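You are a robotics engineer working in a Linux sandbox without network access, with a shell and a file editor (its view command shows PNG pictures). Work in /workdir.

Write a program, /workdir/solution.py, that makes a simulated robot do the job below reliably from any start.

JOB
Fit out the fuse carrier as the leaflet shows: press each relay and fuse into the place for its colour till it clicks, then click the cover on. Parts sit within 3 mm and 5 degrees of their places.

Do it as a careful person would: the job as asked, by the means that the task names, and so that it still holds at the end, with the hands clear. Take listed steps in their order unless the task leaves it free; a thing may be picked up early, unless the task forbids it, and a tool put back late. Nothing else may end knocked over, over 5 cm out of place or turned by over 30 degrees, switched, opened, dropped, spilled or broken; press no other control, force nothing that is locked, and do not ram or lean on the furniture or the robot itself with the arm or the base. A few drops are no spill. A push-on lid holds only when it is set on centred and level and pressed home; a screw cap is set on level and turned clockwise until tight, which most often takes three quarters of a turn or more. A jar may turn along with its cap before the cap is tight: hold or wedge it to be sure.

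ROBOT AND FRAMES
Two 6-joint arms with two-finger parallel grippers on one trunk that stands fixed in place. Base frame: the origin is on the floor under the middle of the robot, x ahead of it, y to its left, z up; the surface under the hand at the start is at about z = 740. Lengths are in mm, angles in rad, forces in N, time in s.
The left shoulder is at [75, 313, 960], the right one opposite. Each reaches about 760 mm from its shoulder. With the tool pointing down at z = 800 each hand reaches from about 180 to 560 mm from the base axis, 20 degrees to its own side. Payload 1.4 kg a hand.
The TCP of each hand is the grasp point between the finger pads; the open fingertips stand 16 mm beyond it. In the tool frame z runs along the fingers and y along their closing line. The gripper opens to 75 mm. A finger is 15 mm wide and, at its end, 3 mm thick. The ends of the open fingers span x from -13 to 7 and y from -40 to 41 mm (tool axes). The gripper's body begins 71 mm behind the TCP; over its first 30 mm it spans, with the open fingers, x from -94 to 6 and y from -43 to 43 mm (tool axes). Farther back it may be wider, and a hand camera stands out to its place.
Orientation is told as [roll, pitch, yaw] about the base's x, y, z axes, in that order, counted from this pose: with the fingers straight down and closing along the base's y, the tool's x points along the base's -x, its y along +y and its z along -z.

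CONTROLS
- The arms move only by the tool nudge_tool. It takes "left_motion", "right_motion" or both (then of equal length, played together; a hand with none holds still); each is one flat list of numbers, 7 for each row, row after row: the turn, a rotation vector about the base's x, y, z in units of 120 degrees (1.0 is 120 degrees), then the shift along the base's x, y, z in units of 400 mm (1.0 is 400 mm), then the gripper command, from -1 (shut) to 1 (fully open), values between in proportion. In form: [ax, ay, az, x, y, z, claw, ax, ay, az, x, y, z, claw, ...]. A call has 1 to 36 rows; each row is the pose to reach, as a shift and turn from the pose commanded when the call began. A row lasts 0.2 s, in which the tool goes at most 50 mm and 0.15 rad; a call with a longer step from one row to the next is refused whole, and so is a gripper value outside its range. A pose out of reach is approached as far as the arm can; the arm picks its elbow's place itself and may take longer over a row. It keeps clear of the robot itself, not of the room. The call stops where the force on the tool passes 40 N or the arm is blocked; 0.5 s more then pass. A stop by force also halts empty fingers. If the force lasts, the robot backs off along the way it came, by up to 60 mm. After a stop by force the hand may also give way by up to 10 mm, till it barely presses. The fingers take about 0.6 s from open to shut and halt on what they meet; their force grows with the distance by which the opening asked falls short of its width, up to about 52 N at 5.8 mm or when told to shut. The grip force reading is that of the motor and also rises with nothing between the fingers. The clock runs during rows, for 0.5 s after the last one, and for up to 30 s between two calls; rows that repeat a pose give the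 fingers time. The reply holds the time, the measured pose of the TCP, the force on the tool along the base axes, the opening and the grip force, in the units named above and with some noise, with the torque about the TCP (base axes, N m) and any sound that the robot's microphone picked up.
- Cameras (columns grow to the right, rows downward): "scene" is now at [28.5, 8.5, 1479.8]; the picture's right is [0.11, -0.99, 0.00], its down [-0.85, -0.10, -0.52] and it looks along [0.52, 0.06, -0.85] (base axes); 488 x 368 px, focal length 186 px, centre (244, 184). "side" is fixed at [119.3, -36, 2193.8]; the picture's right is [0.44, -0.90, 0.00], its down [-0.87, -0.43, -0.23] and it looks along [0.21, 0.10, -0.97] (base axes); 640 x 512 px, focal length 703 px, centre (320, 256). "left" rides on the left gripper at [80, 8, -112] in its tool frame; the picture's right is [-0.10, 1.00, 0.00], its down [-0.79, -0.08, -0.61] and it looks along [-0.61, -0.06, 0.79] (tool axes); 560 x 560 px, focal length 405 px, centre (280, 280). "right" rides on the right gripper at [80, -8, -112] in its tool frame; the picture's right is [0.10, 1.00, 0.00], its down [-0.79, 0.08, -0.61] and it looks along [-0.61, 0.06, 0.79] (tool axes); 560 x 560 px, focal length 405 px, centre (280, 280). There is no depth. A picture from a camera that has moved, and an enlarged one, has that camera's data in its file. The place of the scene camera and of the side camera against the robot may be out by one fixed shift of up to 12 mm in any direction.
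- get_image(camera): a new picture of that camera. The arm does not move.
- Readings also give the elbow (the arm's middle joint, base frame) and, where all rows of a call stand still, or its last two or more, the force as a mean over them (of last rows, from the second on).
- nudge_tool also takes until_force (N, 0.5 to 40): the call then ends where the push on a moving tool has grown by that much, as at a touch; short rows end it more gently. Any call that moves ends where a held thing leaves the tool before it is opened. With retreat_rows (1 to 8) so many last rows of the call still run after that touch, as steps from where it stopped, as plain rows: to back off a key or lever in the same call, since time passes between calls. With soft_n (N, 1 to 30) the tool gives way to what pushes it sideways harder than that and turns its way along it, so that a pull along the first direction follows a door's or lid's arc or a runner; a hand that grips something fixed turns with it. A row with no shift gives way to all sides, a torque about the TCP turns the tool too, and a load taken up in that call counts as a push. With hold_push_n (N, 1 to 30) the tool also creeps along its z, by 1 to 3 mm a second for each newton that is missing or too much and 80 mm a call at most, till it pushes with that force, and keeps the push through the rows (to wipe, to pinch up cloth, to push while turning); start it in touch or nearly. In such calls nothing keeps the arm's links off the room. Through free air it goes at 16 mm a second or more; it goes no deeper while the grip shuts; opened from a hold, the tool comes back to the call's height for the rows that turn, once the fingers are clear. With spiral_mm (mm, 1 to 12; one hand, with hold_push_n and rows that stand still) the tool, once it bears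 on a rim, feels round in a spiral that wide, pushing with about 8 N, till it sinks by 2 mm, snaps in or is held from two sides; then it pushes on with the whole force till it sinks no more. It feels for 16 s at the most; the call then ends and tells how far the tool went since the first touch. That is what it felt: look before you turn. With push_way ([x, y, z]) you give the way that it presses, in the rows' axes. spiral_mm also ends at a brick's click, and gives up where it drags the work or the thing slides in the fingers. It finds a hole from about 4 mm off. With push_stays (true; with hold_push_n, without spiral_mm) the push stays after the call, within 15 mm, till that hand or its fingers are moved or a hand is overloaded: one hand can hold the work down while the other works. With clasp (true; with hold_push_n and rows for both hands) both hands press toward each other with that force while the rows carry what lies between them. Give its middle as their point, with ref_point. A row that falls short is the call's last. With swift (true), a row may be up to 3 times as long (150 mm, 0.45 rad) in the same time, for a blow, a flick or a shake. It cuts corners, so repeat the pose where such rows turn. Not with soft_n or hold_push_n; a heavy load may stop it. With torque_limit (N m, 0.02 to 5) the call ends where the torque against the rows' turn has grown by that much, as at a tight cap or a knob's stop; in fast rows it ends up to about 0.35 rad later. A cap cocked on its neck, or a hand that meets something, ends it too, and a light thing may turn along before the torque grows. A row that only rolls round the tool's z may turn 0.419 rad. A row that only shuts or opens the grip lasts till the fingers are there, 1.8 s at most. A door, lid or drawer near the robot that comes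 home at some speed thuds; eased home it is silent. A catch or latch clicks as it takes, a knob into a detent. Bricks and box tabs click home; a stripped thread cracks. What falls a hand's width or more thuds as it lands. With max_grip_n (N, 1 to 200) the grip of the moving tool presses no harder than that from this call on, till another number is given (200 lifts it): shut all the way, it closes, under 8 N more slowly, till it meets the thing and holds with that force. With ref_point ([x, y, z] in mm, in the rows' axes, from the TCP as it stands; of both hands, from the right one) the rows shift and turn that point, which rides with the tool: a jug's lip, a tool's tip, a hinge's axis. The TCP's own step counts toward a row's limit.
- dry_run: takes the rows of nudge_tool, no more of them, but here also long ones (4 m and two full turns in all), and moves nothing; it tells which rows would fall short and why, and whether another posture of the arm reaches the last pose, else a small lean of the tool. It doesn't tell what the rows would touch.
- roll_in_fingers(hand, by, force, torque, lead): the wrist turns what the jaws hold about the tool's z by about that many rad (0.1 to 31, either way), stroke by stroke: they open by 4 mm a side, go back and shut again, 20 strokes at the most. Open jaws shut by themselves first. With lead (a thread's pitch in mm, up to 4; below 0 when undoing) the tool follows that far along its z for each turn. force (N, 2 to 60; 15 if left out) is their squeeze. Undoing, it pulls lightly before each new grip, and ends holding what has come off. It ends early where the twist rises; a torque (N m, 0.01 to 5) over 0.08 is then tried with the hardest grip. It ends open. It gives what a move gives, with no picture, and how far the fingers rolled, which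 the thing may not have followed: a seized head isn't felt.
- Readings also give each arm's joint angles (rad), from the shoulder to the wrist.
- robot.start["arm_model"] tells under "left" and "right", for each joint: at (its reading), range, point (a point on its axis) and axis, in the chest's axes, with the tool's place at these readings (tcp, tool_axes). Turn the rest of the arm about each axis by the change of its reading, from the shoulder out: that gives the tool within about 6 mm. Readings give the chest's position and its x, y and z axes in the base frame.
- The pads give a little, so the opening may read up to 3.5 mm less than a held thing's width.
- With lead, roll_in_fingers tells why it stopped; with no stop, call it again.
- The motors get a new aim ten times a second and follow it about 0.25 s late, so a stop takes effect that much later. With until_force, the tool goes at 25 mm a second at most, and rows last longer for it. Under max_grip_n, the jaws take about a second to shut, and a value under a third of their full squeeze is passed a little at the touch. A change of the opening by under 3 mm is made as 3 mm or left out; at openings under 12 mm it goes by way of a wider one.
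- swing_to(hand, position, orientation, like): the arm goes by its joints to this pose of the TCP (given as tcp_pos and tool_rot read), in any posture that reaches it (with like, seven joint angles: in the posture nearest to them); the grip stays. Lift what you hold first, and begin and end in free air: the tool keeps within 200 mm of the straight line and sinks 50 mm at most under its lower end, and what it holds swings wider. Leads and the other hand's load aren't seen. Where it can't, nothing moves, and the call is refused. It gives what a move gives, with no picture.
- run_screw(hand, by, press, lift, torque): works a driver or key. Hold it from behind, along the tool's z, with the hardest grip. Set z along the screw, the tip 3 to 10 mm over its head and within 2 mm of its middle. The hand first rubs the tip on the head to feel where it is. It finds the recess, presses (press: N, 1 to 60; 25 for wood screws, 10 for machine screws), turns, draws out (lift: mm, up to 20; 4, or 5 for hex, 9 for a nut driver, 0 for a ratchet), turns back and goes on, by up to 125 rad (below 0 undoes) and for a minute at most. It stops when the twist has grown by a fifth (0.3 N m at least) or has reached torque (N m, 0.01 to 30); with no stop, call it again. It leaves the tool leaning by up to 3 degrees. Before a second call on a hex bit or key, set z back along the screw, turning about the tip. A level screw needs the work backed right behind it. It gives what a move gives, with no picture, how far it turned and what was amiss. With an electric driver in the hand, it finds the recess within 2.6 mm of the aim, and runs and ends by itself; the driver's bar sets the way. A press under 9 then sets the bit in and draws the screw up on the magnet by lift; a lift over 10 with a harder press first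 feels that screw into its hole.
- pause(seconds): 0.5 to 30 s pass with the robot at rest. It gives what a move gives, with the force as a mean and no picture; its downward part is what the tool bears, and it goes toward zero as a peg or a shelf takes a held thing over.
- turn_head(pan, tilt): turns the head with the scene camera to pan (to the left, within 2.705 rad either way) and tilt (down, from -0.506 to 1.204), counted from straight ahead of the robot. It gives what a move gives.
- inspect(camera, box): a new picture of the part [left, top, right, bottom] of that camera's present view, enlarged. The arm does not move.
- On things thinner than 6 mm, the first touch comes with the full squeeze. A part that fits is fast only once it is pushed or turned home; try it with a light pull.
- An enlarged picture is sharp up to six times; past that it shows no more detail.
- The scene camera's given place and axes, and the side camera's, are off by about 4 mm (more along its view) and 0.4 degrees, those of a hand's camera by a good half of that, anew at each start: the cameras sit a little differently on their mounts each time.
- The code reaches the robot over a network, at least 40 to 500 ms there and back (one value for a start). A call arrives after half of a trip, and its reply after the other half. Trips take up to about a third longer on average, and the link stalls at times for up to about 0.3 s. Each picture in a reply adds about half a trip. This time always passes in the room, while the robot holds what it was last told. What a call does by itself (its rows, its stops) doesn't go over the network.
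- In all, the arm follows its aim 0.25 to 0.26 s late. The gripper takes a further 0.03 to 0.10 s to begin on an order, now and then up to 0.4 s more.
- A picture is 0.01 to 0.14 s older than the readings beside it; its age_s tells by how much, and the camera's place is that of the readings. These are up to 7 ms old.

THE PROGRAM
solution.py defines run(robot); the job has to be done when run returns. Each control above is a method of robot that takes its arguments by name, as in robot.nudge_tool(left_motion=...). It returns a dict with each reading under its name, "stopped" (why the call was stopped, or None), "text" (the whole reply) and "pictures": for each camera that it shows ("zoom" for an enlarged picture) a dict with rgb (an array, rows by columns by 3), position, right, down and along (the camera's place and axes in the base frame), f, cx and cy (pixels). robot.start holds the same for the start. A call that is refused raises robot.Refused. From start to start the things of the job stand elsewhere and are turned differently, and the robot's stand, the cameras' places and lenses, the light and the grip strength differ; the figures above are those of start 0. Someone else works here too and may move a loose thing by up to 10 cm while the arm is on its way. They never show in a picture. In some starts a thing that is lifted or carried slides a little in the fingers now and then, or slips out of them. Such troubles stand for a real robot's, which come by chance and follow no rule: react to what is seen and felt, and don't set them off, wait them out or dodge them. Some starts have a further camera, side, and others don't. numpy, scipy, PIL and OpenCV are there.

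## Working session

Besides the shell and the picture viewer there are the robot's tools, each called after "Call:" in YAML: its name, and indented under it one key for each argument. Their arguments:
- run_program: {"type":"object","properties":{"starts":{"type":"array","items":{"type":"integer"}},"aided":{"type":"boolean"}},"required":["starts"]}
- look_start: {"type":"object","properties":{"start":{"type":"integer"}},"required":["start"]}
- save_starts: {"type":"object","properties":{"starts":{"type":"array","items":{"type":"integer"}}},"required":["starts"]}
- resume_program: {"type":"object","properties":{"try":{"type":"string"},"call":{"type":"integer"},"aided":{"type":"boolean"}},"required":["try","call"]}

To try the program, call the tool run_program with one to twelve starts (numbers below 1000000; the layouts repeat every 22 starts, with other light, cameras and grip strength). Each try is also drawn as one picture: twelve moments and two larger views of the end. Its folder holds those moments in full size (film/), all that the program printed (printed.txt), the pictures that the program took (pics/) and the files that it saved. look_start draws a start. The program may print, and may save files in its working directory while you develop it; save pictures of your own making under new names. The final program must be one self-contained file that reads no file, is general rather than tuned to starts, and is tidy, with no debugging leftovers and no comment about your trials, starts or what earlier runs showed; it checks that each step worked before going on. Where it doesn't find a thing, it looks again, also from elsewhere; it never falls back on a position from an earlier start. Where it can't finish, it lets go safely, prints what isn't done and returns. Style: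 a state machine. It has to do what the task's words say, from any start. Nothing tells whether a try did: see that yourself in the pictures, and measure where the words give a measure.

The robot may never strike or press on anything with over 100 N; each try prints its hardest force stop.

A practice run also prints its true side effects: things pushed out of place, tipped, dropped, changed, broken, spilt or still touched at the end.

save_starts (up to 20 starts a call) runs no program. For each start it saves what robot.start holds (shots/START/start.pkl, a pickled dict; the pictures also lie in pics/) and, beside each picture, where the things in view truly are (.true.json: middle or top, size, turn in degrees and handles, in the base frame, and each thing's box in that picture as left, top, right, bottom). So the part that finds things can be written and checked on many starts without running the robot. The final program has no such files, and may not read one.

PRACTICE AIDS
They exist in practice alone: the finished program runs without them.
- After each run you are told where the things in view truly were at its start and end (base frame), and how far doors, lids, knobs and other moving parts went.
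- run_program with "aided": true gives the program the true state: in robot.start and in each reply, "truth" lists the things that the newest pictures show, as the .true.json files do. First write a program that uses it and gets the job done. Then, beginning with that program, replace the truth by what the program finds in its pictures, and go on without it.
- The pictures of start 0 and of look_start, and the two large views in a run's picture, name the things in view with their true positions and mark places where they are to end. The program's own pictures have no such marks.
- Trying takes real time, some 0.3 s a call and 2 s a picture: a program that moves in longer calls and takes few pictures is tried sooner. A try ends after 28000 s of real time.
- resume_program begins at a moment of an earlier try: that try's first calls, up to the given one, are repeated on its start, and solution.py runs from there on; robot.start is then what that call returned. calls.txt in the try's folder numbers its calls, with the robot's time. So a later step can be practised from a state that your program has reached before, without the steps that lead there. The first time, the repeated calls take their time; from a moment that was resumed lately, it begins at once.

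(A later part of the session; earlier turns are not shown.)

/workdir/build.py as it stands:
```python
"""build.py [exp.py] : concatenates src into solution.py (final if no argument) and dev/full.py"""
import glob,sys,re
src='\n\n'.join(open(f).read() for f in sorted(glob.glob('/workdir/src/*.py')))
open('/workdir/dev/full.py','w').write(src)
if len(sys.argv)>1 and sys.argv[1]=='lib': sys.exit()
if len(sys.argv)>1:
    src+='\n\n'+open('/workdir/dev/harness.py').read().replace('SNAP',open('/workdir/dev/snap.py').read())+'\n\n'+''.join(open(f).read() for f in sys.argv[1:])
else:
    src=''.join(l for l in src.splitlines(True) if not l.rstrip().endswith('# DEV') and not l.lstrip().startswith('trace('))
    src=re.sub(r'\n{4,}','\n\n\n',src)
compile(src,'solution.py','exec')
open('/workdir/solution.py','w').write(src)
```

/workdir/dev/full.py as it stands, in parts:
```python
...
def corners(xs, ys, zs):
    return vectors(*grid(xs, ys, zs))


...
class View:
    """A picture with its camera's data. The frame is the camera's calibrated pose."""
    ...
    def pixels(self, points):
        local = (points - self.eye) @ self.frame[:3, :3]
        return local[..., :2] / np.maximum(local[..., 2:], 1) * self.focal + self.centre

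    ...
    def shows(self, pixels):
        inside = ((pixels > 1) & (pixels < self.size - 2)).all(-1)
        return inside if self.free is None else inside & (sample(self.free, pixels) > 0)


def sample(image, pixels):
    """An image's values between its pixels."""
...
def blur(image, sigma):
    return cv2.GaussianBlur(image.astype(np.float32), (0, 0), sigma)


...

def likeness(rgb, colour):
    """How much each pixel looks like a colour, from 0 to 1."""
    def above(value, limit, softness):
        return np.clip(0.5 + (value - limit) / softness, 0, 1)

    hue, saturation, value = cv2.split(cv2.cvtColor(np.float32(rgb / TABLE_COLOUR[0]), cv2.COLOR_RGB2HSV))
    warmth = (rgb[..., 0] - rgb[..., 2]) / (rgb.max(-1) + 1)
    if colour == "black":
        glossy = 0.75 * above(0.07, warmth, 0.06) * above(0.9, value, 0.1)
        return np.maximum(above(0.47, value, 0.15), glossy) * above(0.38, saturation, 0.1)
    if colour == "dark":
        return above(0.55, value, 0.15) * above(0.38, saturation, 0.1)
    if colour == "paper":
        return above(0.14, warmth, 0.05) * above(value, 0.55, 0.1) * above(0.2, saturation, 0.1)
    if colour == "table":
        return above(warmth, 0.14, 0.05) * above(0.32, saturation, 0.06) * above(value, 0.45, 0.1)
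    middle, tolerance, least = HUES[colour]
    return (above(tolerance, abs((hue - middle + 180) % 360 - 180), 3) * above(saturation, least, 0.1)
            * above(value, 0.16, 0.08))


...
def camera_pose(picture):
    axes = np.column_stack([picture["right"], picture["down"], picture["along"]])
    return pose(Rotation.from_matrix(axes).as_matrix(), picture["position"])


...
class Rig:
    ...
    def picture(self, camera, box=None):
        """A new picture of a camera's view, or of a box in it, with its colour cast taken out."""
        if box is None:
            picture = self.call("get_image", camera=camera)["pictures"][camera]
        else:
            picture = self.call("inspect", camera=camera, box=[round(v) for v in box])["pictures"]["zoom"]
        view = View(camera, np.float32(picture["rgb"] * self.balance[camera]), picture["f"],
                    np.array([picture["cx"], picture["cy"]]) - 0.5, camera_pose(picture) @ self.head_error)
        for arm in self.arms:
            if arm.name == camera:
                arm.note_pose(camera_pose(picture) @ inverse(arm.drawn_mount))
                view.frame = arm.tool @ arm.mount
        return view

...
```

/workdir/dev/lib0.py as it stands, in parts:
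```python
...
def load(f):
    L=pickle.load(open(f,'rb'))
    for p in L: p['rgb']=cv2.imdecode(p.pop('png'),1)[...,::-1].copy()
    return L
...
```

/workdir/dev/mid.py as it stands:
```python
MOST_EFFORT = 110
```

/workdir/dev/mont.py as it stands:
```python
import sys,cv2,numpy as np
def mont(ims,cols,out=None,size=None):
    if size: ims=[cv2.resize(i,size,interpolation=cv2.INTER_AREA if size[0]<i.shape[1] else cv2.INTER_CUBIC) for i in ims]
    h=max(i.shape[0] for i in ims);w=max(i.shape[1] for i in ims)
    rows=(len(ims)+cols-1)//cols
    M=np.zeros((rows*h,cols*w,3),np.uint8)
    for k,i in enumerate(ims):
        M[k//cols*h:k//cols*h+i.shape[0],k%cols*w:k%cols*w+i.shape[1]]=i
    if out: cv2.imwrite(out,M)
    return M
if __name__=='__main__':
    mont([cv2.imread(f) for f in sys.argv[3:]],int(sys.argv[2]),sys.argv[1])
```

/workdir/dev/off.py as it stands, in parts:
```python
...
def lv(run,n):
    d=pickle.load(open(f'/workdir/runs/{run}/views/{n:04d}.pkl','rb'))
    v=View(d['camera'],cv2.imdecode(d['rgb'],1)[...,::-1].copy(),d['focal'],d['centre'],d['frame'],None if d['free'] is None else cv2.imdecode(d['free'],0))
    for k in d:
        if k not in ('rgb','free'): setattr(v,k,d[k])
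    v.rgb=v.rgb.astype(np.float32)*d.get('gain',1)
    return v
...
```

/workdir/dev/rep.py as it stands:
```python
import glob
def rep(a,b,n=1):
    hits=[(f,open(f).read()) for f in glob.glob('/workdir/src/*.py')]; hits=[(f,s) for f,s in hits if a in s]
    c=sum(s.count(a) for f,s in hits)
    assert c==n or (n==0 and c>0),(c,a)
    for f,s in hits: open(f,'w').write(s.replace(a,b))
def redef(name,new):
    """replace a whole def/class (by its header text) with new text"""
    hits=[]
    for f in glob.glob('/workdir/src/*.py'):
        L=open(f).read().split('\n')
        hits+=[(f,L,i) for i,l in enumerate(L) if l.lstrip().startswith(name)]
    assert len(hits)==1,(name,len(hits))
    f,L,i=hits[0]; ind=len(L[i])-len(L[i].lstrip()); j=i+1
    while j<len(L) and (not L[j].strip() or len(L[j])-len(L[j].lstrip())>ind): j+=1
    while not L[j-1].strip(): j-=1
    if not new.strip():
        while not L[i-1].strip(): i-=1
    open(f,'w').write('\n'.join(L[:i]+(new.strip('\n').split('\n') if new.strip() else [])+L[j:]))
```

View /tmp/a.png

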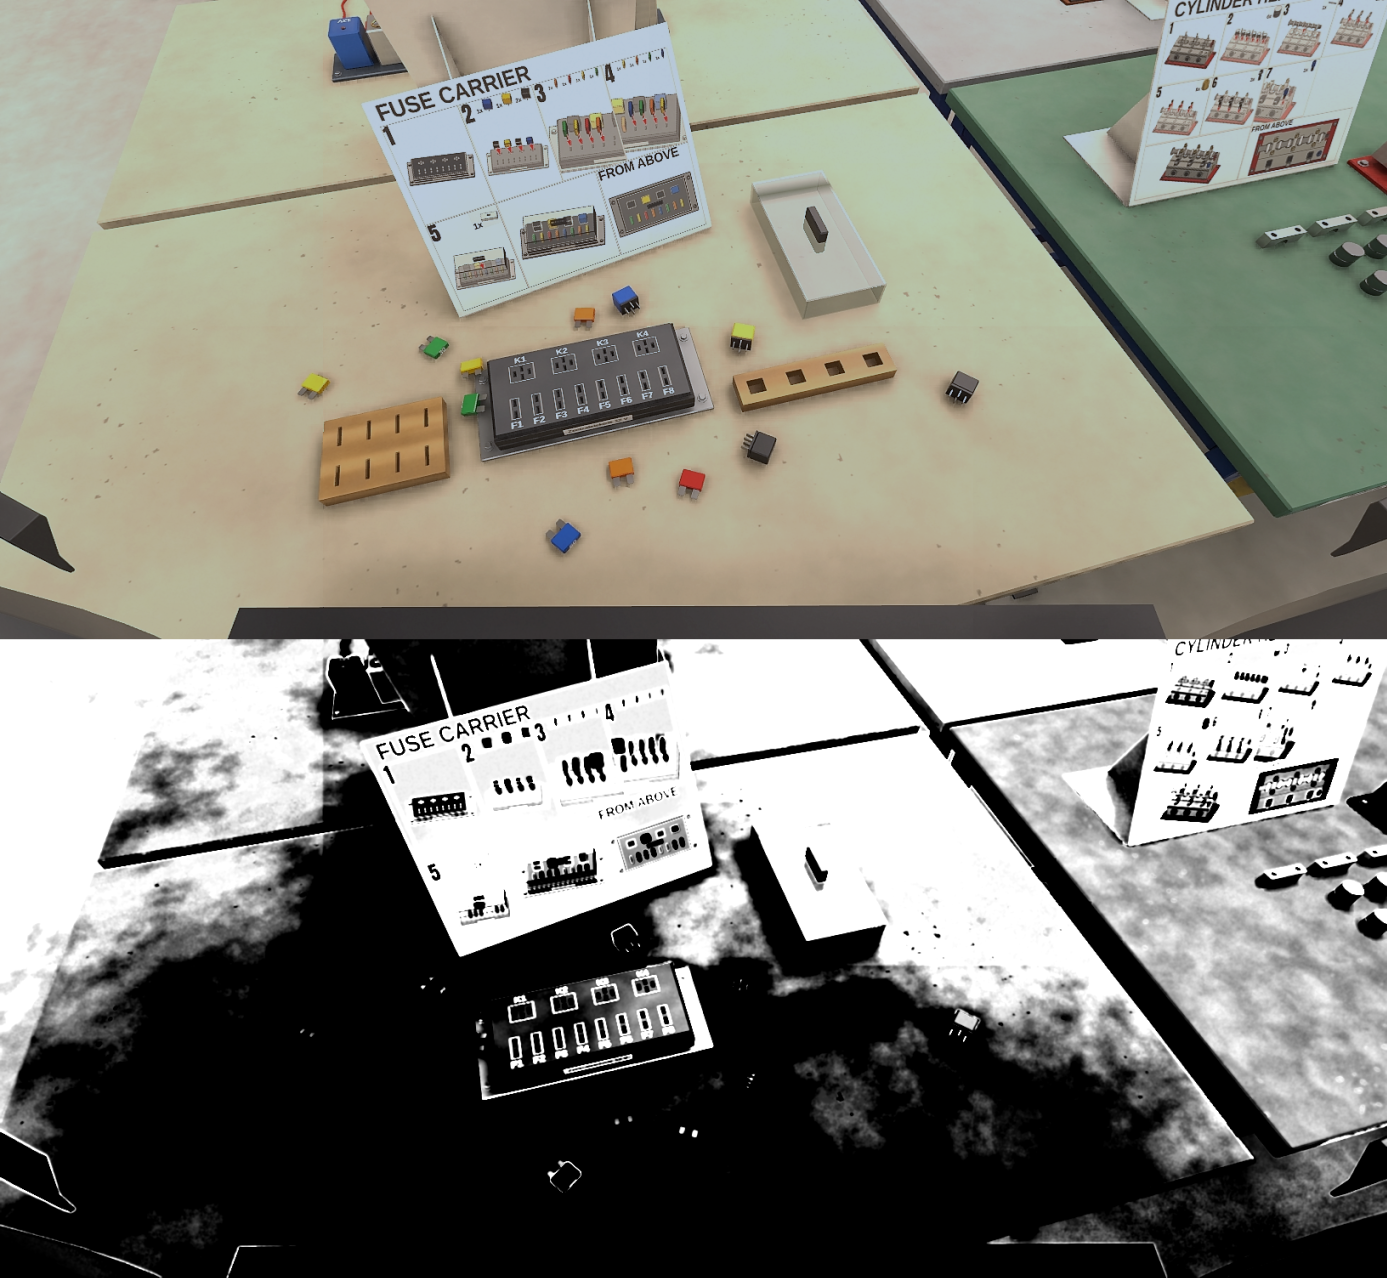

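```bash
cd /workdir/dev && cat > y6.py <<'E'
import glob,cv2,numpy as np,json
from off import *
for run in ('036_start110','036_start105'):
  out=[]
  fs=sorted(glob.glob(f'/workdir/runs/{run}/pics/*.png'),key=lambda s:int(s.split('/')[-1].split('_')[0]))
  for f in fs:
    n=int(f.split('/')[-1].split('_')[0])
    if 'side' in f or n>175 or (n>24 and 'zoom' in f) or (run[-1]=='5' and n>24): continue
    im=cv2.imread(f)[...,::-1]; j=json.load(open(f[:-4]+'.json'))
    v=View('scene',im.astype(np.float32),j['f'],np.array([j['cx'],j['cy']]),camera_pose(j))
    px=v.pixels(corners(np.arange(350,700,12),np.arange(-400,450,12),740)); px=px[v.shows(px)]
    if len(px)<20: continue
    c=sample(v.rgb,px); lit=c[c.sum(1)>np.percentile(c.sum(1),50)]
    out.append(f"{f.split('/')[-1][:-4]}:{np.median(lit,0).astype(int)}m{im.mean():.0f}")
  print(' '.join(out))
E
python y6.py; du -sh ../shots
```

```text
000_scene:[254 221 174]m165 000_left:[183 158 122]m127 000_right:[231 200 158]m137 008_scene:[254 228 179]m158 009_scene:[254 228 179]m158 010_zoom:[251 209 164]m169 011_zoom:[250 207 161]m164 012_zoom:[254 218 171]m168 013_scene:[254 228 179]m158 015_zoom:[254 212 165]m215 016_zoom:[254 212 164]m195 017_zoom:[254 240 188]m208 018_zoom:[254 217 169]m186 019_zoom:[252 208 162]m165 020_zoom:[254 243 193]m213 021_zoom:[254 235 185]m207 022_zoom:[254 230 180]m189 024_zoom:[254 232 181]m166 031_left:[193 171 138]m112 035_left:[197 175 141]m112 039_left:[176 155 127]m106 043_left:[206 185 149]m107 047_left:[180 160 129]m98 051_left:[197 174 143]m104 054_left:[206 183 148]m110 058_left:[183 163 131]m110 062_left:[208 184 151]m110 065_left:[182 162 132]m108 069_left:[191 169 135]m110 073_left:[170 150 120]m94 081_right:[198 173 136]m112 084_right:[200 173 135]m118 088_right:[202 174 138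]m108 092_right:[201 174 136]m112 096_right:[190 165 132]m115 099_right:[181 148 113]m102 103_right:[199 173 137]m108 106_right:[176 151 119]m92 110_right:[202 172 137]m105 113_right:[189 163 128]m100 117_right:[195 168 132]m107 120_right:[197 171 134]m110 127_scene:[254 227 178]m173 129_scene:[254 227 178]m173 145_scene:[254 229 179]m156 147_scene:[254 229 179]m156 163_scene:[254 229 179]m165 165_scene:[254 229 179]m165
000_scene:[153 144 122]m118 000_left:[155 150 131]m107 000_right:[167 158 137]m103 008_scene:[158 148 127]m124 009_scene:[158 148 126]m124 010_zoom:[153 144 122]m121 011_zoom:[152 143 121]m108 012_zoom:[155 146 124]m110 013_scene:[158 148 127]m124 018_zoom:[159 150 127]m140 019_zoom:[152 143 121]m114 021_zoom:[156 146 124]m117 022_zoom:[152 143 121]m106 024_zoom:[168 159 139]m138
193M	../shots
```

Call:
save_starts:
  starts: [200,201,202,203,204,205,206,207,208,209,210,211,212,213,214,215,216,217,218,219]

```text
shots/200: start.pkl, pics/000_scene.true.json, pics/000_right.true.json, pics/000_left.true.json, pics/000_side.true.json
shots/201: start.pkl, pics/000_scene.true.json, pics/000_right.true.json, pics/000_left.true.json, pics/000_side.true.json
shots/202: start.pkl, pics/000_scene.true.json, pics/000_right.true.json, pics/000_left.true.json, pics/000_side.true.json
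shots/203: start.pkl, pics/000_scene.true.json, pics/000_right.true.json, pics/000_left.true.json, pics/000_side.true.json
shots/204: start.pkl, pics/000_scene.true.json, pics/000_right.true.json, pics/000_left.true.json, pics/000_side.true.json
shots/205: start.pkl, pics/000_scene.true.json, pics/000_right.true.json, pics/000_left.true.json, pics/000_side.true.json
shots/206: start.pkl, pics/000_scene.true.json, pics/000_right.true.json, pics/000_left.true.json, pics/000_side.true.json
shots/207: start.pkl, pics/000_scene.true.json, pics/000_right.true.json, pics/000_left.true.json, pics/000_side.true.json
shots/208: start.pkl, pics/000_scene.true.json, pics/000_right.true.json, pics/000_left.true.json, pics/000_side.true.json
shots/209: start.pkl, pics/000_scene.true.json, pics/000_right.true.json, pics/000_left.true.json, pics/000_side.true.json
shots/210: start.pkl, pics/000_scene.true.json, pics/000_right.true.json, pics/000_left.true.json, pics/000_side.true.json
shots/211: start.pkl, pics/000_scene.true.json, pics/000_right.true.json, pics/000_left.true.json, pics/000_side.true.json
shots/212: start.pkl, pics/000_scene.true.json, pics/000_right.true.json, pics/000_left.true.json, pics/000_side.true.json
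shots/213: start.pkl, pics/000_scene.true.json, pics/000_right.true.json, pics/000_left.true.json, pics/000_side.true.json
shots/214: start.pkl, pics/000_scene.true.json, pics/000_right.true.json, pics/000_left.true.json, pics/000_side.true.json
shots/215: start.pkl, pics/000_scene.true.json, pics/000_right.true.json, pics/000_left.true.json, pics/000_side.true.json
shots/216: start.pkl, pics/000_scene.true.json, pics/000_right.true.json, pics/000_left.true.json, pics/000_side.true.json
shots/217: start.pkl, pics/000_scene.true.json, pics/000_right.true.json, pics/000_left.true.json, pics/000_side.true.json
shots/218: start.pkl, pics/000_scene.true.json, pics/000_right.true.json, pics/000_left.true.json, pics/000_side.true.json
shots/219: start.pkl, pics/000_scene.true.json, pics/000_right.true.json, pics/000_left.true.json, pics/000_side.true.json
```

Call:
save_starts:
  starts: [220,221,222,223,224,225,226,227,228,229,230,231,232,233,234,235,236,237,238,239]

```text
shots/220: start.pkl, pics/000_scene.true.json, pics/000_right.true.json, pics/000_left.true.json, pics/000_side.true.json
shots/221: start.pkl, pics/000_scene.true.json, pics/000_right.true.json, pics/000_left.true.json, pics/000_side.true.json
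shots/222: start.pkl, pics/000_scene.true.json, pics/000_right.true.json, pics/000_left.true.json, pics/000_side.true.json
shots/223: start.pkl, pics/000_scene.true.json, pics/000_right.true.json, pics/000_left.true.json, pics/000_side.true.json
shots/224: start.pkl, pics/000_scene.true.json, pics/000_right.true.json, pics/000_left.true.json, pics/000_side.true.json
shots/225: start.pkl, pics/000_scene.true.json, pics/000_right.true.json, pics/000_left.true.json, pics/000_side.true.json
shots/226: start.pkl, pics/000_scene.true.json, pics/000_right.true.json, pics/000_left.true.json, pics/000_side.true.json
shots/227: start.pkl, pics/000_scene.true.json, pics/000_right.true.json, pics/000_left.true.json, pics/000_side.true.json
shots/228: start.pkl, pics/000_scene.true.json, pics/000_right.true.json, pics/000_left.true.json, pics/000_side.true.json
shots/229: start.pkl, pics/000_scene.true.json, pics/000_right.true.json, pics/000_left.true.json, pics/000_side.true.json
shots/230: start.pkl, pics/000_scene.true.json, pics/000_right.true.json, pics/000_left.true.json, pics/000_side.true.json
shots/231: start.pkl, pics/000_scene.true.json, pics/000_right.true.json, pics/000_left.true.json, pics/000_side.true.json
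shots/232: start.pkl, pics/000_scene.true.json, pics/000_right.true.json, pics/000_left.true.json, pics/000_side.true.json
shots/233: start.pkl, pics/000_scene.true.json, pics/000_right.true.json, pics/000_left.true.json, pics/000_side.true.json
shots/234: start.pkl, pics/000_scene.true.json, pics/000_right.true.json, pics/000_left.true.json, pics/000_side.true.json
shots/235: start.pkl, pics/000_scene.true.json, pics/000_right.true.json, pics/000_left.true.json, pics/000_side.true.json
shots/236: start.pkl, pics/000_scene.true.json, pics/000_right.true.json, pics/000_left.true.json, pics/000_side.true.json
shots/237: start.pkl, pics/000_scene.true.json, pics/000_right.true.json, pics/000_left.true.json, pics/000_side.true.json
shots/238: start.pkl, pics/000_scene.true.json, pics/000_right.true.json, pics/000_left.true.json, pics/000_side.true.json
shots/239: start.pkl, pics/000_scene.true.json, pics/000_right.true.json, pics/000_left.true.json, pics/000_side.true.json
```

Call:
save_starts:
  starts: [240,241,242,243,244,245,246,247,248,249,250,251,252,253,254,255,256,257,258,259]

```text
shots/240: start.pkl, pics/000_scene.true.json, pics/000_right.true.json, pics/000_left.true.json, pics/000_side.true.json
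shots/241: start.pkl, pics/000_scene.true.json, pics/000_right.true.json, pics/000_left.true.json, pics/000_side.true.json
shots/242: start.pkl, pics/000_scene.true.json, pics/000_right.true.json, pics/000_left.true.json, pics/000_side.true.json
shots/243: start.pkl, pics/000_scene.true.json, pics/000_right.true.json, pics/000_left.true.json, pics/000_side.true.json
shots/244: start.pkl, pics/000_scene.true.json, pics/000_right.true.json, pics/000_left.true.json, pics/000_side.true.json
shots/245: start.pkl, pics/000_scene.true.json, pics/000_right.true.json, pics/000_left.true.json, pics/000_side.true.json
shots/246: start.pkl, pics/000_scene.true.json, pics/000_right.true.json, pics/000_left.true.json, pics/000_side.true.json
shots/247: start.pkl, pics/000_scene.true.json, pics/000_right.true.json, pics/000_left.true.json, pics/000_side.true.json
shots/248: start.pkl, pics/000_scene.true.json, pics/000_right.true.json, pics/000_left.true.json, pics/000_side.true.json
shots/249: start.pkl, pics/000_scene.true.json, pics/000_right.true.json, pics/000_left.true.json, pics/000_side.true.json
shots/250: start.pkl, pics/000_scene.true.json, pics/000_right.true.json, pics/000_left.true.json, pics/000_side.true.json
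shots/251: start.pkl, pics/000_scene.true.json, pics/000_right.true.json, pics/000_left.true.json, pics/000_side.true.json
shots/252: start.pkl, pics/000_scene.true.json, pics/000_right.true.json, pics/000_left.true.json, pics/000_side.true.json
shots/253: start.pkl, pics/000_scene.true.json, pics/000_right.true.json, pics/000_left.true.json, pics/000_side.true.json
shots/254: start.pkl, pics/000_scene.true.json, pics/000_right.true.json, pics/000_left.true.json, pics/000_side.true.json
shots/255: start.pkl, pics/000_scene.true.json, pics/000_right.true.json, pics/000_left.true.json, pics/000_side.true.json
shots/256: start.pkl, pics/000_scene.true.json, pics/000_right.true.json, pics/000_left.true.json, pics/000_side.true.json
shots/257: start.pkl, pics/000_scene.true.json, pics/000_right.true.json, pics/000_left.true.json, pics/000_side.true.json
shots/258: start.pkl, pics/000_scene.true.json, pics/000_right.true.json, pics/000_left.true.json, pics/000_side.true.json
shots/259: start.pkl, pics/000_scene.true.json, pics/000_right.true.json, pics/000_left.true.json, pics/000_side.true.json
```

Call:
save_starts:
  starts: [260,261,262,263,264,265,266,267,268,269,270,271,272,273,274,275,276,277,278,279]

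```text
shots/260: start.pkl, pics/000_scene.true.json, pics/000_right.true.json, pics/000_left.true.json, pics/000_side.true.json
shots/261: start.pkl, pics/000_scene.true.json, pics/000_right.true.json, pics/000_left.true.json, pics/000_side.true.json
shots/262: start.pkl, pics/000_scene.true.json, pics/000_right.true.json, pics/000_left.true.json, pics/000_side.true.json
shots/263: start.pkl, pics/000_scene.true.json, pics/000_right.true.json, pics/000_left.true.json, pics/000_side.true.json
shots/264: start.pkl, pics/000_scene.true.json, pics/000_right.true.json, pics/000_left.true.json, pics/000_side.true.json
shots/265: start.pkl, pics/000_scene.true.json, pics/000_right.true.json, pics/000_left.true.json, pics/000_side.true.json
shots/266: start.pkl, pics/000_scene.true.json, pics/000_right.true.json, pics/000_left.true.json, pics/000_side.true.json
shots/267: start.pkl, pics/000_scene.true.json, pics/000_right.true.json, pics/000_left.true.json, pics/000_side.true.json
shots/268: start.pkl, pics/000_scene.true.json, pics/000_right.true.json, pics/000_left.true.json, pics/000_side.true.json
shots/269: start.pkl, pics/000_scene.true.json, pics/000_right.true.json, pics/000_left.true.json, pics/000_side.true.json
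shots/270: start.pkl, pics/000_scene.true.json, pics/000_right.true.json, pics/000_left.true.json, pics/000_side.true.json
shots/271: start.pkl, pics/000_scene.true.json, pics/000_right.true.json, pics/000_left.true.json, pics/000_side.true.json
shots/272: start.pkl, pics/000_scene.true.json, pics/000_right.true.json, pics/000_left.true.json, pics/000_side.true.json
shots/273: start.pkl, pics/000_scene.true.json, pics/000_right.true.json, pics/000_left.true.json, pics/000_side.true.json
shots/274: start.pkl, pics/000_scene.true.json, pics/000_right.true.json, pics/000_left.true.json, pics/000_side.true.json
shots/275: start.pkl, pics/000_scene.true.json, pics/000_right.true.json, pics/000_left.true.json, pics/000_side.true.json
shots/276: start.pkl, pics/000_scene.true.json, pics/000_right.true.json, pics/000_left.true.json, pics/000_side.true.json
shots/277: start.pkl, pics/000_scene.true.json, pics/000_right.true.json, pics/000_left.true.json, pics/000_side.true.json
shots/278: start.pkl, pics/000_scene.true.json, pics/000_right.true.json, pics/000_left.true.json, pics/000_side.true.json
shots/279: start.pkl, pics/000_scene.true.json, pics/000_right.true.json, pics/000_left.true.json, pics/000_side.true.json
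```

Call:
save_starts:
  starts: [280,281,282,283,284,285,286,287,288,289,290,291,292,293,294,295,296,297,298,299]

```text
shots/280: start.pkl, pics/000_scene.true.json, pics/000_right.true.json, pics/000_left.true.json, pics/000_side.true.json
shots/281: start.pkl, pics/000_scene.true.json, pics/000_right.true.json, pics/000_left.true.json, pics/000_side.true.json
shots/282: start.pkl, pics/000_scene.true.json, pics/000_right.true.json, pics/000_left.true.json, pics/000_side.true.json
shots/283: start.pkl, pics/000_scene.true.json, pics/000_right.true.json, pics/000_left.true.json, pics/000_side.true.json
shots/284: start.pkl, pics/000_scene.true.json, pics/000_right.true.json, pics/000_left.true.json, pics/000_side.true.json
shots/285: start.pkl, pics/000_scene.true.json, pics/000_right.true.json, pics/000_left.true.json, pics/000_side.true.json
shots/286: start.pkl, pics/000_scene.true.json, pics/000_right.true.json, pics/000_left.true.json, pics/000_side.true.json
shots/287: start.pkl, pics/000_scene.true.json, pics/000_right.true.json, pics/000_left.true.json, pics/000_side.true.json
shots/288: start.pkl, pics/000_scene.true.json, pics/000_right.true.json, pics/000_left.true.json, pics/000_side.true.json
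shots/289: start.pkl, pics/000_scene.true.json, pics/000_right.true.json, pics/000_left.true.json, pics/000_side.true.json
shots/290: start.pkl, pics/000_scene.true.json, pics/000_right.true.json, pics/000_left.true.json, pics/000_side.true.json
shots/291: start.pkl, pics/000_scene.true.json, pics/000_right.true.json, pics/000_left.true.json, pics/000_side.true.json
shots/292: start.pkl, pics/000_scene.true.json, pics/000_right.true.json, pics/000_left.true.json, pics/000_side.true.json
shots/293: start.pkl, pics/000_scene.true.json, pics/000_right.true.json, pics/000_left.true.json, pics/000_side.true.json
shots/294: start.pkl, pics/000_scene.true.json, pics/000_right.true.json, pics/000_left.true.json, pics/000_side.true.json
shots/295: start.pkl, pics/000_scene.true.json, pics/000_right.true.json, pics/000_left.true.json, pics/000_side.true.json
shots/296: start.pkl, pics/000_scene.true.json, pics/000_right.true.json, pics/000_left.true.json, pics/000_side.true.json
shots/297: start.pkl, pics/000_scene.true.json, pics/000_right.true.json, pics/000_left.true.json, pics/000_side.true.json
shots/298: start.pkl, pics/000_scene.true.json, pics/000_right.true.json, pics/000_left.true.json, pics/000_side.true.json
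shots/299: start.pkl, pics/000_scene.true.json, pics/000_right.true.json, pics/000_left.true.json, pics/000_side.true.json
```

```bash
cd /workdir/dev && cat > y5.py <<'E'
import glob,cv2,numpy as np,json
from off import *
R={}
for d in sorted(glob.glob('/workdir/shots/*'),key=lambda s:int(s.split('/')[-1]))+sorted(glob.glob('/workdir/runs/036*')):
  st=int(d.split('/')[-1].replace('036_start',''))
  for cam in ('scene','left','right'):
    f=d+f'/pics/000_{cam}.png'
    im=cv2.imread(f)[...,::-1]; j=json.load(open(f[:-4]+'.json'))
    v=View(cam,im.astype(np.float32),j['f'],np.array([j['cx'],j['cy']]),camera_pose(j))
    px=v.pixels(corners(np.arange(250,700,12),np.arange(-450,550,12),740)); px=np.round(px[v.shows(px)])
    if len(px)<30: continue
    c=sample(blur(v.rgb,1.2),px); s=sample(v.rgb-blur(v.rgb,1.2),px); k=c.sum(1)>np.percentile(c.sum(1),60)
    R[st,cam]=np.r_[np.median(c[k],0),1.48*np.median(abs(s[k][:,1]))]
def show(name,fn,n=7):
    for sg in (1,-1):
        L=sorted(R,key=lambda k:-sg*fn(R[k]))[:n]; print(name,'+-'[sg<0],' '.join(f'{k[0]}{k[1][0]}:{fn(R[k]):.2f}' for k in L))
show('max',lambda c:c[:3].max(),16); show('R/B',lambda c:c[0]/c[2]); show('G/RB',lambda c:c[1]/np.sqrt(c[0]*c[2])); show('noise%',lambda c:100*c[3]/c[1])
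print(len(R)); print([(k,R[k][:3].astype(int).tolist()) for k in sorted(R,key=lambda k:-R[k][:3].max())[:8]])
E
python y5.py
```

```text
max + 110s:254.51 110r:233.81 287r:232.85 3r:225.84 287s:224.90 258s:219.01 28s:218.49 9s:218.38 271r:216.78 236r:216.54 37r:216.40 249l:215.12 101s:214.54 245l:214.50 245r:213.77 206s:213.35
max - 242l:116.27 208r:122.11 285l:123.43 232l:125.00 248s:126.00 108l:129.00 248l:130.81 277l:134.94 291s:135.05 268l:135.37 208s:135.53 214l:135.90 204s:136.86 212s:137.78 216l:138.99 281l:139.02
R/B + 289r:1.58 7r:1.56 216s:1.55 265s:1.54 281s:1.54 5s:1.52 276l:1.51
R/B - 235s:1.02 108l:1.03 248r:1.05 108s:1.06 207r:1.09 203r:1.09 220l:1.10
G/RB + 208s:1.11 209s:1.11 276s:1.11 288l:1.10 239l:1.10 216l:1.10 21l:1.10
G/RB - 235s:1.00 220s:1.00 267l:1.00 36s:1.00 101s:1.01 13s:1.01 267s:1.02
noise% + 208s:1.86 0s:1.69 201s:1.66 13s:1.63 16l:1.55 205s:1.54 0r:1.53
noise% - 264r:0.31 293r:0.34 252r:0.34 231l:0.34 258r:0.35 3r:0.36 271r:0.37
453
[((110, 'scene'), [254, 224, 176]), ((110, 'right'), [233, 204, 161]), ((287, 'right'), [232, 217, 183]), ((3, 'right'), [225, 207, 169]), ((287, 'scene'), [224, 205, 171]), ((258, 'scene'), [219, 185, 148]), ((28, 'scene'), [218, 205, 171]), ((9, 'scene'), [218, 200, 164])]
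```

```bash
cd /workdir/dev && cat > y7.py <<'E'
from off import *
P={'orange':[(597.4,161.6,749),(352,91.4,749)],'yellow':[(478.3,520.8,749),(560,-65,764),(504.5,310,752)],'red':[(335.6,1.9,749)],'wood':[(486,-166,760),(376,394,760)],'table':[(650,-400,740),(300,0,740),(700,600,740)],'cover':[(690,-190,784)],'paper':[(760,250,800)]}
for run in ('035_start22','033_start22','037_start110'):
    v=lv(run,5); print(run)
    for k,L in P.items():
        print('  ',k,*[np.median(sample(v.rgb,v.pixels(np.array(p)+corners((-3,0,3),(-3,0,3),0))),0).astype(int) for p in L],end='')
    print()
E
python y7.py
```

```text
035_start22
   orange [186 106  50] [111  77  28]   yellow [209 172  42] [226 184  45] [108  84  18]   red [156  44  39]   wood [169 134  92] [169 133  84]   table [182 171 148] [170 160 136] [183 173 149]   cover [156 158 152]   paper [196 200 197]
033_start22
   orange [173 100  56] [130  75  29]   yellow [199 164  41] [226 184  47] [109  84  24]   red [152  42  37]   wood [168 131  92] [168 132  83]   table [181 170 147] [171 161 137] [183 173 149]   cover [156 158 151]   paper [198 200 198]
037_start110
   orange [185 121  50] [184 111  37]   yellow [183 185  57] [183 199  91] [184 182  60]   red [183  52  44]   wood [183 143 103] [157 116  71]   table [183 192 163] [183 169 144] [182 175 148]   cover [128 125 110]   paper [185 201 211]
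```

```bash
cd /workdir/dev && grep -n -A3 "^def blur" ../src/c_vision.py; cat > e1.py <<'E'
from rep import *
rep('''def likeness(rgb, colour):
''','''def balanced(rgb, balance):
    """A picture with its colour cast taken out. Where red is burnt out, it is made up from green and blue."""
    red, green, blue = cv2.split(np.float32(rgb * balance))
    burnt = np.clip((blur(np.float32(rgb[..., 0]), 0.7) - 244) / 8, 0, 1)
    likely = np.maximum(1.38 * green - 0.38 * blue, 245 - 0.65 * blue)   # for the table or yellow, and for orange
    return np.dstack([red + burnt * np.maximum(likely - red, 0), green, blue])


def likeness(rgb, colour):
''')
rep('np.float32(picture["rgb"] * self.balance[camera])','balanced(picture["rgb"], self.balance[camera])')
E
python e1.py && cd .. && rm -rf runs/02[89]*/pics runs/03[0-5]*/pics && python build.py dev/mid.py
```

```text
73:def blur(image, sigma):
74-    return cv2.GaussianBlur(image.astype(np.float32), (0, 0), sigma)
75-
76-
```

Call:
run_program:
  starts: [110,287,208,235,248,242]
  aided: true

```text
start 110: the program ran to its end; ended at 2642 s after 1587 calls; force stops 0; side effects: none; picture: runs/043_start110/film.png
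truly, at the start (base frame, mm): blade fuse middle [445.0, 295.0, 751.0], turned 104.0 degrees; blade fuse middle [477.0, 526.0, 744.0], turned 159.0 degrees; blade fuse middle [332.0, 5.0, 744.0], turned 164.0 degrees; blade fuse middle [349.0, 92.0, 744.0], turned -167.0 degrees; blade fuse middle [269.0, 159.0, 744.0], turned -129.0 degrees; blade fuse middle [545.0, 375.0, 744.0], turned -118.0 degrees; blade fuse middle [594.0, 163.0, 744.0], turned 179.0 degrees; blade fuse middle [502.0, 310.0, 750.0], turned 17.0 degrees; relay middle [464.0, -360.0, 752.0], turned 56.0 degrees; relay middle [549.0, -68.0, 752.0], turned 77.0 degrees; relay middle [381.0, -81.0, 752.0], turned -24.0 degrees; relay middle [617.0, 99.0, 752.0], turned 123.0 degrees; fuse cover middle [733.0, -187.0, 773.0], turned 15.0 degrees; fuse rack middle [380.0, 396.0, 750.0], turned -76.0 degrees; relay rack middle [487.0, -164.0, 750.0], turned -76.0 degrees
truly, at the end (base frame, mm): blade fuse middle [456.0, 94.0, 785.0], turned -76.0 degrees; blade fuse middle [429.0, 202.0, 785.0], turned -76.0 degrees; blade fuse middle [436.0, 175.0, 785.0], turned -76.0 degrees; blade fuse middle [443.0, 148.0, 785.0], turned -76.0 degrees; blade fuse middle [450.0, 121.0, 785.0], turned 104.0 degrees; blade fuse middle [422.0, 230.0, 785.0], turned -76.0 degrees; blade fuse middle [463.0, 67.0, 785.0], turned -76.0 degrees; blade fuse middle [470.0, 40.0, 785.0], turned -76.0 degrees; relay middle [504.0, 121.0, 789.0], turned 105.0 degrees; relay middle [490.0, 175.0, 789.0], turned -76.0 degrees; relay middle [476.0, 229.0, 789.0], turned 104.0 degrees; relay middle [518.0, 66.0, 789.0], turned 105.0 degrees; fuse cover middle [471.0, 141.0, 806.0], turned 104.0 degrees; fuse rack middle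 [380.0, 396.0, 750.0], turned -76.0 degrees
Done: all relays and fuses and the cover are home.

start 287: the program ran to its end; ended at 1484 s after 956 calls; force stops 0; side effects: none; picture: runs/043_start287/film.png
truly, at the start (base frame, mm): blade fuse middle [392.0, 106.0, 744.0], turned 13.0 degrees; blade fuse middle [228.0, 147.0, 744.0], turned 1.0 degrees; blade fuse middle [622.0, 140.0, 744.0], turned 83.0 degrees; blade fuse middle [493.0, 127.0, 749.0], turned 94.0 degrees; blade fuse middle [604.0, 347.0, 744.0], turned 148.0 degrees; blade fuse middle [582.0, 221.0, 744.0], turned 167.0 degrees; blade fuse middle [378.0, 378.0, 744.0], turned 175.0 degrees; blade fuse middle [382.0, 29.0, 744.0], turned 162.0 degrees; relay middle [636.0, -53.0, 752.0], turned 152.0 degrees; relay middle [321.0, -326.0, 752.0], turned 86.0 degrees; relay middle [288.0, -185.0, 752.0], turned -61.0 degrees; relay middle [418.0, -341.0, 752.0], turned 54.0 degrees; fuse cover middle [652.0, -286.0, 773.0], turned -1.0 degrees; fuse rack middle [472.0, 235.0, 750.0], turned -86.0 degrees; relay rack middle [477.0, -336.0, 750.0], turned -86.0 degrees
truly, at the end (base frame, mm): blade fuse middle [483.0, 63.0, 785.0], turned -86.0 degrees; blade fuse middle [485.0, 35.0, 785.0], turned 94.0 degrees; blade fuse middle [487.0, 7.0, 785.0], turned -86.0 degrees; blade fuse middle [494.0, -105.0, 785.0], turned 94.0 degrees; blade fuse middle [491.0, -49.0, 785.0], turned -86.0 degrees; blade fuse middle [493.0, -77.0, 785.0], turned 94.0 degrees; blade fuse middle [489.0, -21.0, 785.0], turned 94.0 degrees; blade fuse middle [496.0, -133.0, 785.0], turned 94.0 degrees; relay middle [545.0, -59.0, 789.0], turned -86.0 degrees; relay middle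 [541.0, -3.0, 789.0], turned -86.0 degrees; relay middle [537.0, 53.0, 789.0], turned 94.0 degrees; relay middle [548.0, -115.0, 789.0], turned 93.0 degrees; fuse cover middle [516.0, -33.0, 806.0], turned 94.0 degrees
Done: all relays and fuses and the cover are home.

start 208: the program ran to its end; ended at 1428 s after 976 calls; force stops 0; side effects: none; picture: runs/043_start208/film.png
truly, at the start (base frame, mm): blade fuse middle [389.0, 332.0, 744.0], turned -157.0 degrees; blade fuse middle [382.0, 94.0, 744.0], turned -68.0 degrees; blade fuse middle [556.0, 465.0, 744.0], turned -96.0 degrees; blade fuse middle [305.0, 311.0, 744.0], turned -91.0 degrees; blade fuse middle [438.0, -9.0, 744.0], turned 107.0 degrees; blade fuse middle [453.0, 114.0, 744.0], turned 139.0 degrees; blade fuse middle [466.0, 204.0, 744.0], turned -170.0 degrees; blade fuse middle [570.0, 224.0, 750.0], turned 88.0 degrees; relay middle [484.0, 58.0, 754.0], turned -94.0 degrees; relay middle [358.0, -90.0, 752.0], turned -169.0 degrees; relay middle [366.0, -223.0, 752.0], turned 149.0 degrees; relay middle [475.0, -406.0, 752.0], turned 148.0 degrees; fuse cover middle [764.0, -322.0, 773.0], turned 20.0 degrees; relay rack middle [501.0, -232.0, 750.0], turned -91.0 degrees; fuse rack middle [551.0, 337.0, 750.0], turned -91.0 degrees
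truly, at the end (base frame, mm): blade fuse middle [546.0, 165.0, 785.0], turned -91.0 degrees; blade fuse middle [545.0, 137.0, 785.0], turned -91.0 degrees; blade fuse middle [544.0, 109.0, 785.0], turned 89.0 degrees; blade fuse middle [543.0, 81.0, 785.0], turned 89.0 degrees; blade fuse middle [543.0, 53.0, 785.0], turned -91.0 degrees; blade fuse middle [542.0, 25.0, 785.0], turned -91.0 degrees; blade fuse middle [541.0, -3.0, 785.0], turned 88.0 degrees; blade fuse middle [541.0, -31.0, 785.0], turned 88.0 degrees; relay middle [598.0, 150.0, 789.0], turned 88.0 degrees; relay middle [597.0, 94.0, 789.0], turned 88.0 degrees; relay middle [595.0, 38.0, 789.0], turned 89.0 degrees; relay middle [594.0, -18.0, 789.0], turned 89.0 degrees; fuse cover middle [569.0, 66.0, 806.0], turned 89.0 degrees
Done: all relays and fuses and the cover are home.

start 235: the program ran to its end; ended at 1610 s after 1029 calls; force stops 0; side effects: none; picture: runs/043_start235/film.png
truly, at the start (base frame, mm): blade fuse middle [299.0, 386.0, 744.0], turned -118.0 degrees; blade fuse middle [484.0, 339.0, 750.0], turned 99.0 degrees; blade fuse middle [309.0, 167.0, 744.0], turned -141.0 degrees; blade fuse middle [551.0, 374.0, 744.0], turned -145.0 degrees; blade fuse middle [332.0, 560.0, 744.0], turned 90.0 degrees; blade fuse middle [393.0, 334.0, 748.0], turned 99.0 degrees; blade fuse middle [545.0, 438.0, 744.0], turned -114.0 degrees; blade fuse middle [565.0, 279.0, 744.0], turned -11.0 degrees; relay middle [611.0, 129.0, 752.0], turned 46.0 degrees; relay middle [309.0, 104.0, 752.0], turned 65.0 degrees; relay middle [302.0, -105.0, 752.0], turned -75.0 degrees; relay middle [382.0, -17.0, 752.0], turned 36.0 degrees; fuse cover middle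 [687.0, -144.0, 773.0], turned 54.0 degrees; fuse rack middle [415.0, 440.0, 750.0], turned -81.0 degrees; relay rack middle [472.0, -128.0, 750.0], turned -81.0 degrees
truly, at the end (base frame, mm): blade fuse middle [441.0, 270.0, 785.0], turned -81.0 degrees; blade fuse middle [473.0, 77.0, 785.0], turned -81.0 degrees; blade fuse middle [451.0, 215.0, 785.0], turned 99.0 degrees; blade fuse middle [468.0, 105.0, 785.0], turned -81.0 degrees; blade fuse middle [459.0, 160.0, 785.0], turned 99.0 degrees; blade fuse middle [464.0, 132.0, 785.0], turned -81.0 degrees; blade fuse middle [455.0, 188.0, 785.0], turned -81.0 degrees; blade fuse middle [446.0, 243.0, 785.0], turned -81.0 degrees; relay middle [514.0, 155.0, 789.0], turned 99.0 degrees; relay middle [505.0, 210.0, 789.0], turned 99.0 degrees; relay middle [496.0, 265.0, 789.0], turned 99.0 degrees; relay middle [523.0, 99.0, 789.0], turned 99.0 degrees; fuse cover middle [483.0, 178.0, 806.0], turned 99.0 degrees; fuse rack middle [415.0, 440.0, 750.0], turned -81.0 degrees
Done: all relays and fuses and the cover are home.

start 248: the program ran to its end; ended at 2195 s after 1174 calls; force stops 0; side effects: none; picture: runs/043_start248/film.png
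truly, at the start (base frame, mm): blade fuse middle [434.0, 239.0, 744.0], turned -59.0 degrees; blade fuse middle [706.0, -13.0, 744.0], turned 169.0 degrees; blade fuse middle [489.0, 59.0, 744.0], turned 163.0 degrees; blade fuse middle [404.0, 72.0, 744.0], turned 62.0 degrees; blade fuse middle [654.0, -158.0, 744.0], turned -88.0 degrees; blade fuse middle [523.0, 107.0, 746.0], turned 123.0 degrees; blade fuse middle [367.0, -16.0, 744.0], turned -44.0 degrees; blade fuse middle [721.0, 88.0, 744.0], turned 82.0 degrees; relay middle [328.0, -381.0, 752.0], turned 93.0 degrees; relay middle [376.0, -116.0, 752.0], turned -33.0 degrees; relay middle [337.0, -166.0, 752.0], turned 87.0 degrees; relay middle [612.0, -221.0, 754.0], turned 78.0 degrees; fuse cover middle [602.0, -482.0, 773.0], turned -119.0 degrees; relay rack middle [438.0, -360.0, 750.0], turned -101.0 degrees; fuse rack middle [584.0, 191.0, 750.0], turned -101.0 degrees
truly, at the end (base frame, mm): blade fuse middle [549.0, 23.0, 785.0], turned -101.0 degrees; blade fuse middle [544.0, -4.0, 785.0], turned 79.0 degrees; blade fuse middle [538.0, -32.0, 785.0], turned 79.0 degrees; blade fuse middle [533.0, -59.0, 785.0], turned 79.0 degrees; blade fuse middle [527.0, -87.0, 785.0], turned -101.0 degrees; blade fuse middle [522.0, -114.0, 785.0], turned -101.0 degrees; blade fuse middle [516.0, -142.0, 785.0], turned 79.0 degrees; blade fuse middle [511.0, -169.0, 785.0], turned 79.0 degrees; relay middle [598.0, -1.0, 789.0], turned -101.0 degrees; relay middle [587.0, -56.0, 789.0], turned 79.0 degrees; relay middle [576.0, -111.0, 789.0], turned 78.0 degrees; relay middle [565.0, -166.0, 789.0], turned 78.0 degrees; fuse cover middle [555.0, -78.0, 806.0], turned -101.0 degrees; relay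 rack middle [438.0, -360.0, 750.0], turned -101.0 degrees
Done: all relays and fuses and the cover are home.

start 242: the program ran to its end; ended at 2092 s after 1470 calls; force stops 1, the hardest at 41 N; side effects: none; picture: runs/043_start242/film.png
truly, at the start (base frame, mm): blade fuse middle [445.0, 295.0, 751.0], turned 104.0 degrees; blade fuse middle [477.0, 526.0, 744.0], turned 159.0 degrees; blade fuse middle [332.0, 5.0, 744.0], turned 165.0 degrees; blade fuse middle [349.0, 92.0, 744.0], turned -167.0 degrees; blade fuse middle [269.0, 159.0, 744.0], turned -129.0 degrees; blade fuse middle [545.0, 375.0, 744.0], turned -118.0 degrees; blade fuse middle [594.0, 163.0, 744.0], turned 179.0 degrees; blade fuse middle [502.0, 310.0, 750.0], turned 17.0 degrees; relay middle [464.0, -360.0, 752.0], turned 56.0 degrees; relay middle [549.0, -68.0, 752.0], turned 77.0 degrees; relay middle [381.0, -80.0, 752.0], turned -24.0 degrees; relay middle [617.0, 100.0, 752.0], turned 123.0 degrees; fuse cover middle [733.0, -187.0, 773.0], turned 15.0 degrees; fuse rack middle [380.0, 397.0, 750.0], turned -76.0 degrees; relay rack middle [487.0, -164.0, 750.0], turned -76.0 degrees
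truly, at the end (base frame, mm): blade fuse middle [456.0, 94.0, 785.0], turned -76.0 degrees; blade fuse middle [428.0, 203.0, 785.0], turned 104.0 degrees; blade fuse middle [435.0, 175.0, 785.0], turned -76.0 degrees; blade fuse middle [442.0, 148.0, 785.0], turned 104.0 degrees; blade fuse middle [449.0, 121.0, 785.0], turned 104.0 degrees; blade fuse middle [421.0, 230.0, 785.0], turned -76.0 degrees; blade fuse middle [463.0, 67.0, 785.0], turned -76.0 degrees; blade fuse middle [470.0, 40.0, 785.0], turned 104.0 degrees; relay middle [504.0, 121.0, 788.0], turned 104.0 degrees; relay middle [490.0, 175.0, 788.0], turned 104.0 degrees; relay middle [476.0, 229.0, 788.0], turned 105.0 degrees; relay middle [518.0, 67.0, 788.0], turned 104.0 degrees; fuse cover middle [471.0, 141.0, 806.0], turned 104.0 degrees; fuse rack middle [380.0, 397.0, 750.0], turned -76.0 degrees
Done: all relays and fuses and the cover are home.
```

```bash
cd /workdir; sed -i 's/blur(np.float32(rgb\[..., 0\]), 0.7)/blur(rgb[..., 0], 0.7)/' src/f_sight.py; dev/s 043 | cut -c1-1100
```

```text
043_start110 [c121 the leaflet can't be read] K2@190:agPagH[c214 the held thing lef]agHs.pc K4@362:?agPagHs.pc F1@440:agHPagHs.pcV cover@1002:agP[c1011 the held thing left]ags....p!!![c1080 the part has caught beside its place]Pc?[c1177 no dark cover is to be seen]c?[c1267 =]c?[c1356 =]c?[c1445 =]c?[c1534 =]c?ags.pc$ 2049s
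043_start208  K1@123:agPags[c149 the held thing left ]cags.pc F4@547:agHs....pcV K3@860:R!!!cV cover@904:ag[c916 the held thing left]ags...pc$ 1164s
043_start235  F2@120:agP F5@672:agPagHs...pcV cover@985:agPags.pc$ 1281s
043_start242  K1@117:agHs...pc K3@258:agPagHs....pc F1@428:agHs.....pcV F2@973:c?a[c1000 the thing isn't where it was]?agPc K1@1053:cR!!!c K2@1080:cR!!!c K3@1110:cR!!!c K4@1138:cR!!!c F1@1165:cR!!!c F3@1246:cR!!!c F4@1273:cR!!!c F5@1300:cR!!!c F6@1329:cR!!!c F7@1356:cR!!!c F8@1386:cR!!!cV cover@1425:ags[c1435 no clear path]Pags.pc$ 1730s
043_start248  F5@117:aD K1@144:agP[c155 the held thing lef]agHs.pc K4@345:?agPagHs..pc F2@491:aDa[c521 the thing is out of reach]aDaDagPagHs.pcV cover@1146:ags.pc$ 1777s
043_start287  K3@241:a[c245 the thing isn't where it was]agPagH[c296 the taking hand doesn't make out the part]Hs.pcV cover@928:ags.pc$ 1299s
```

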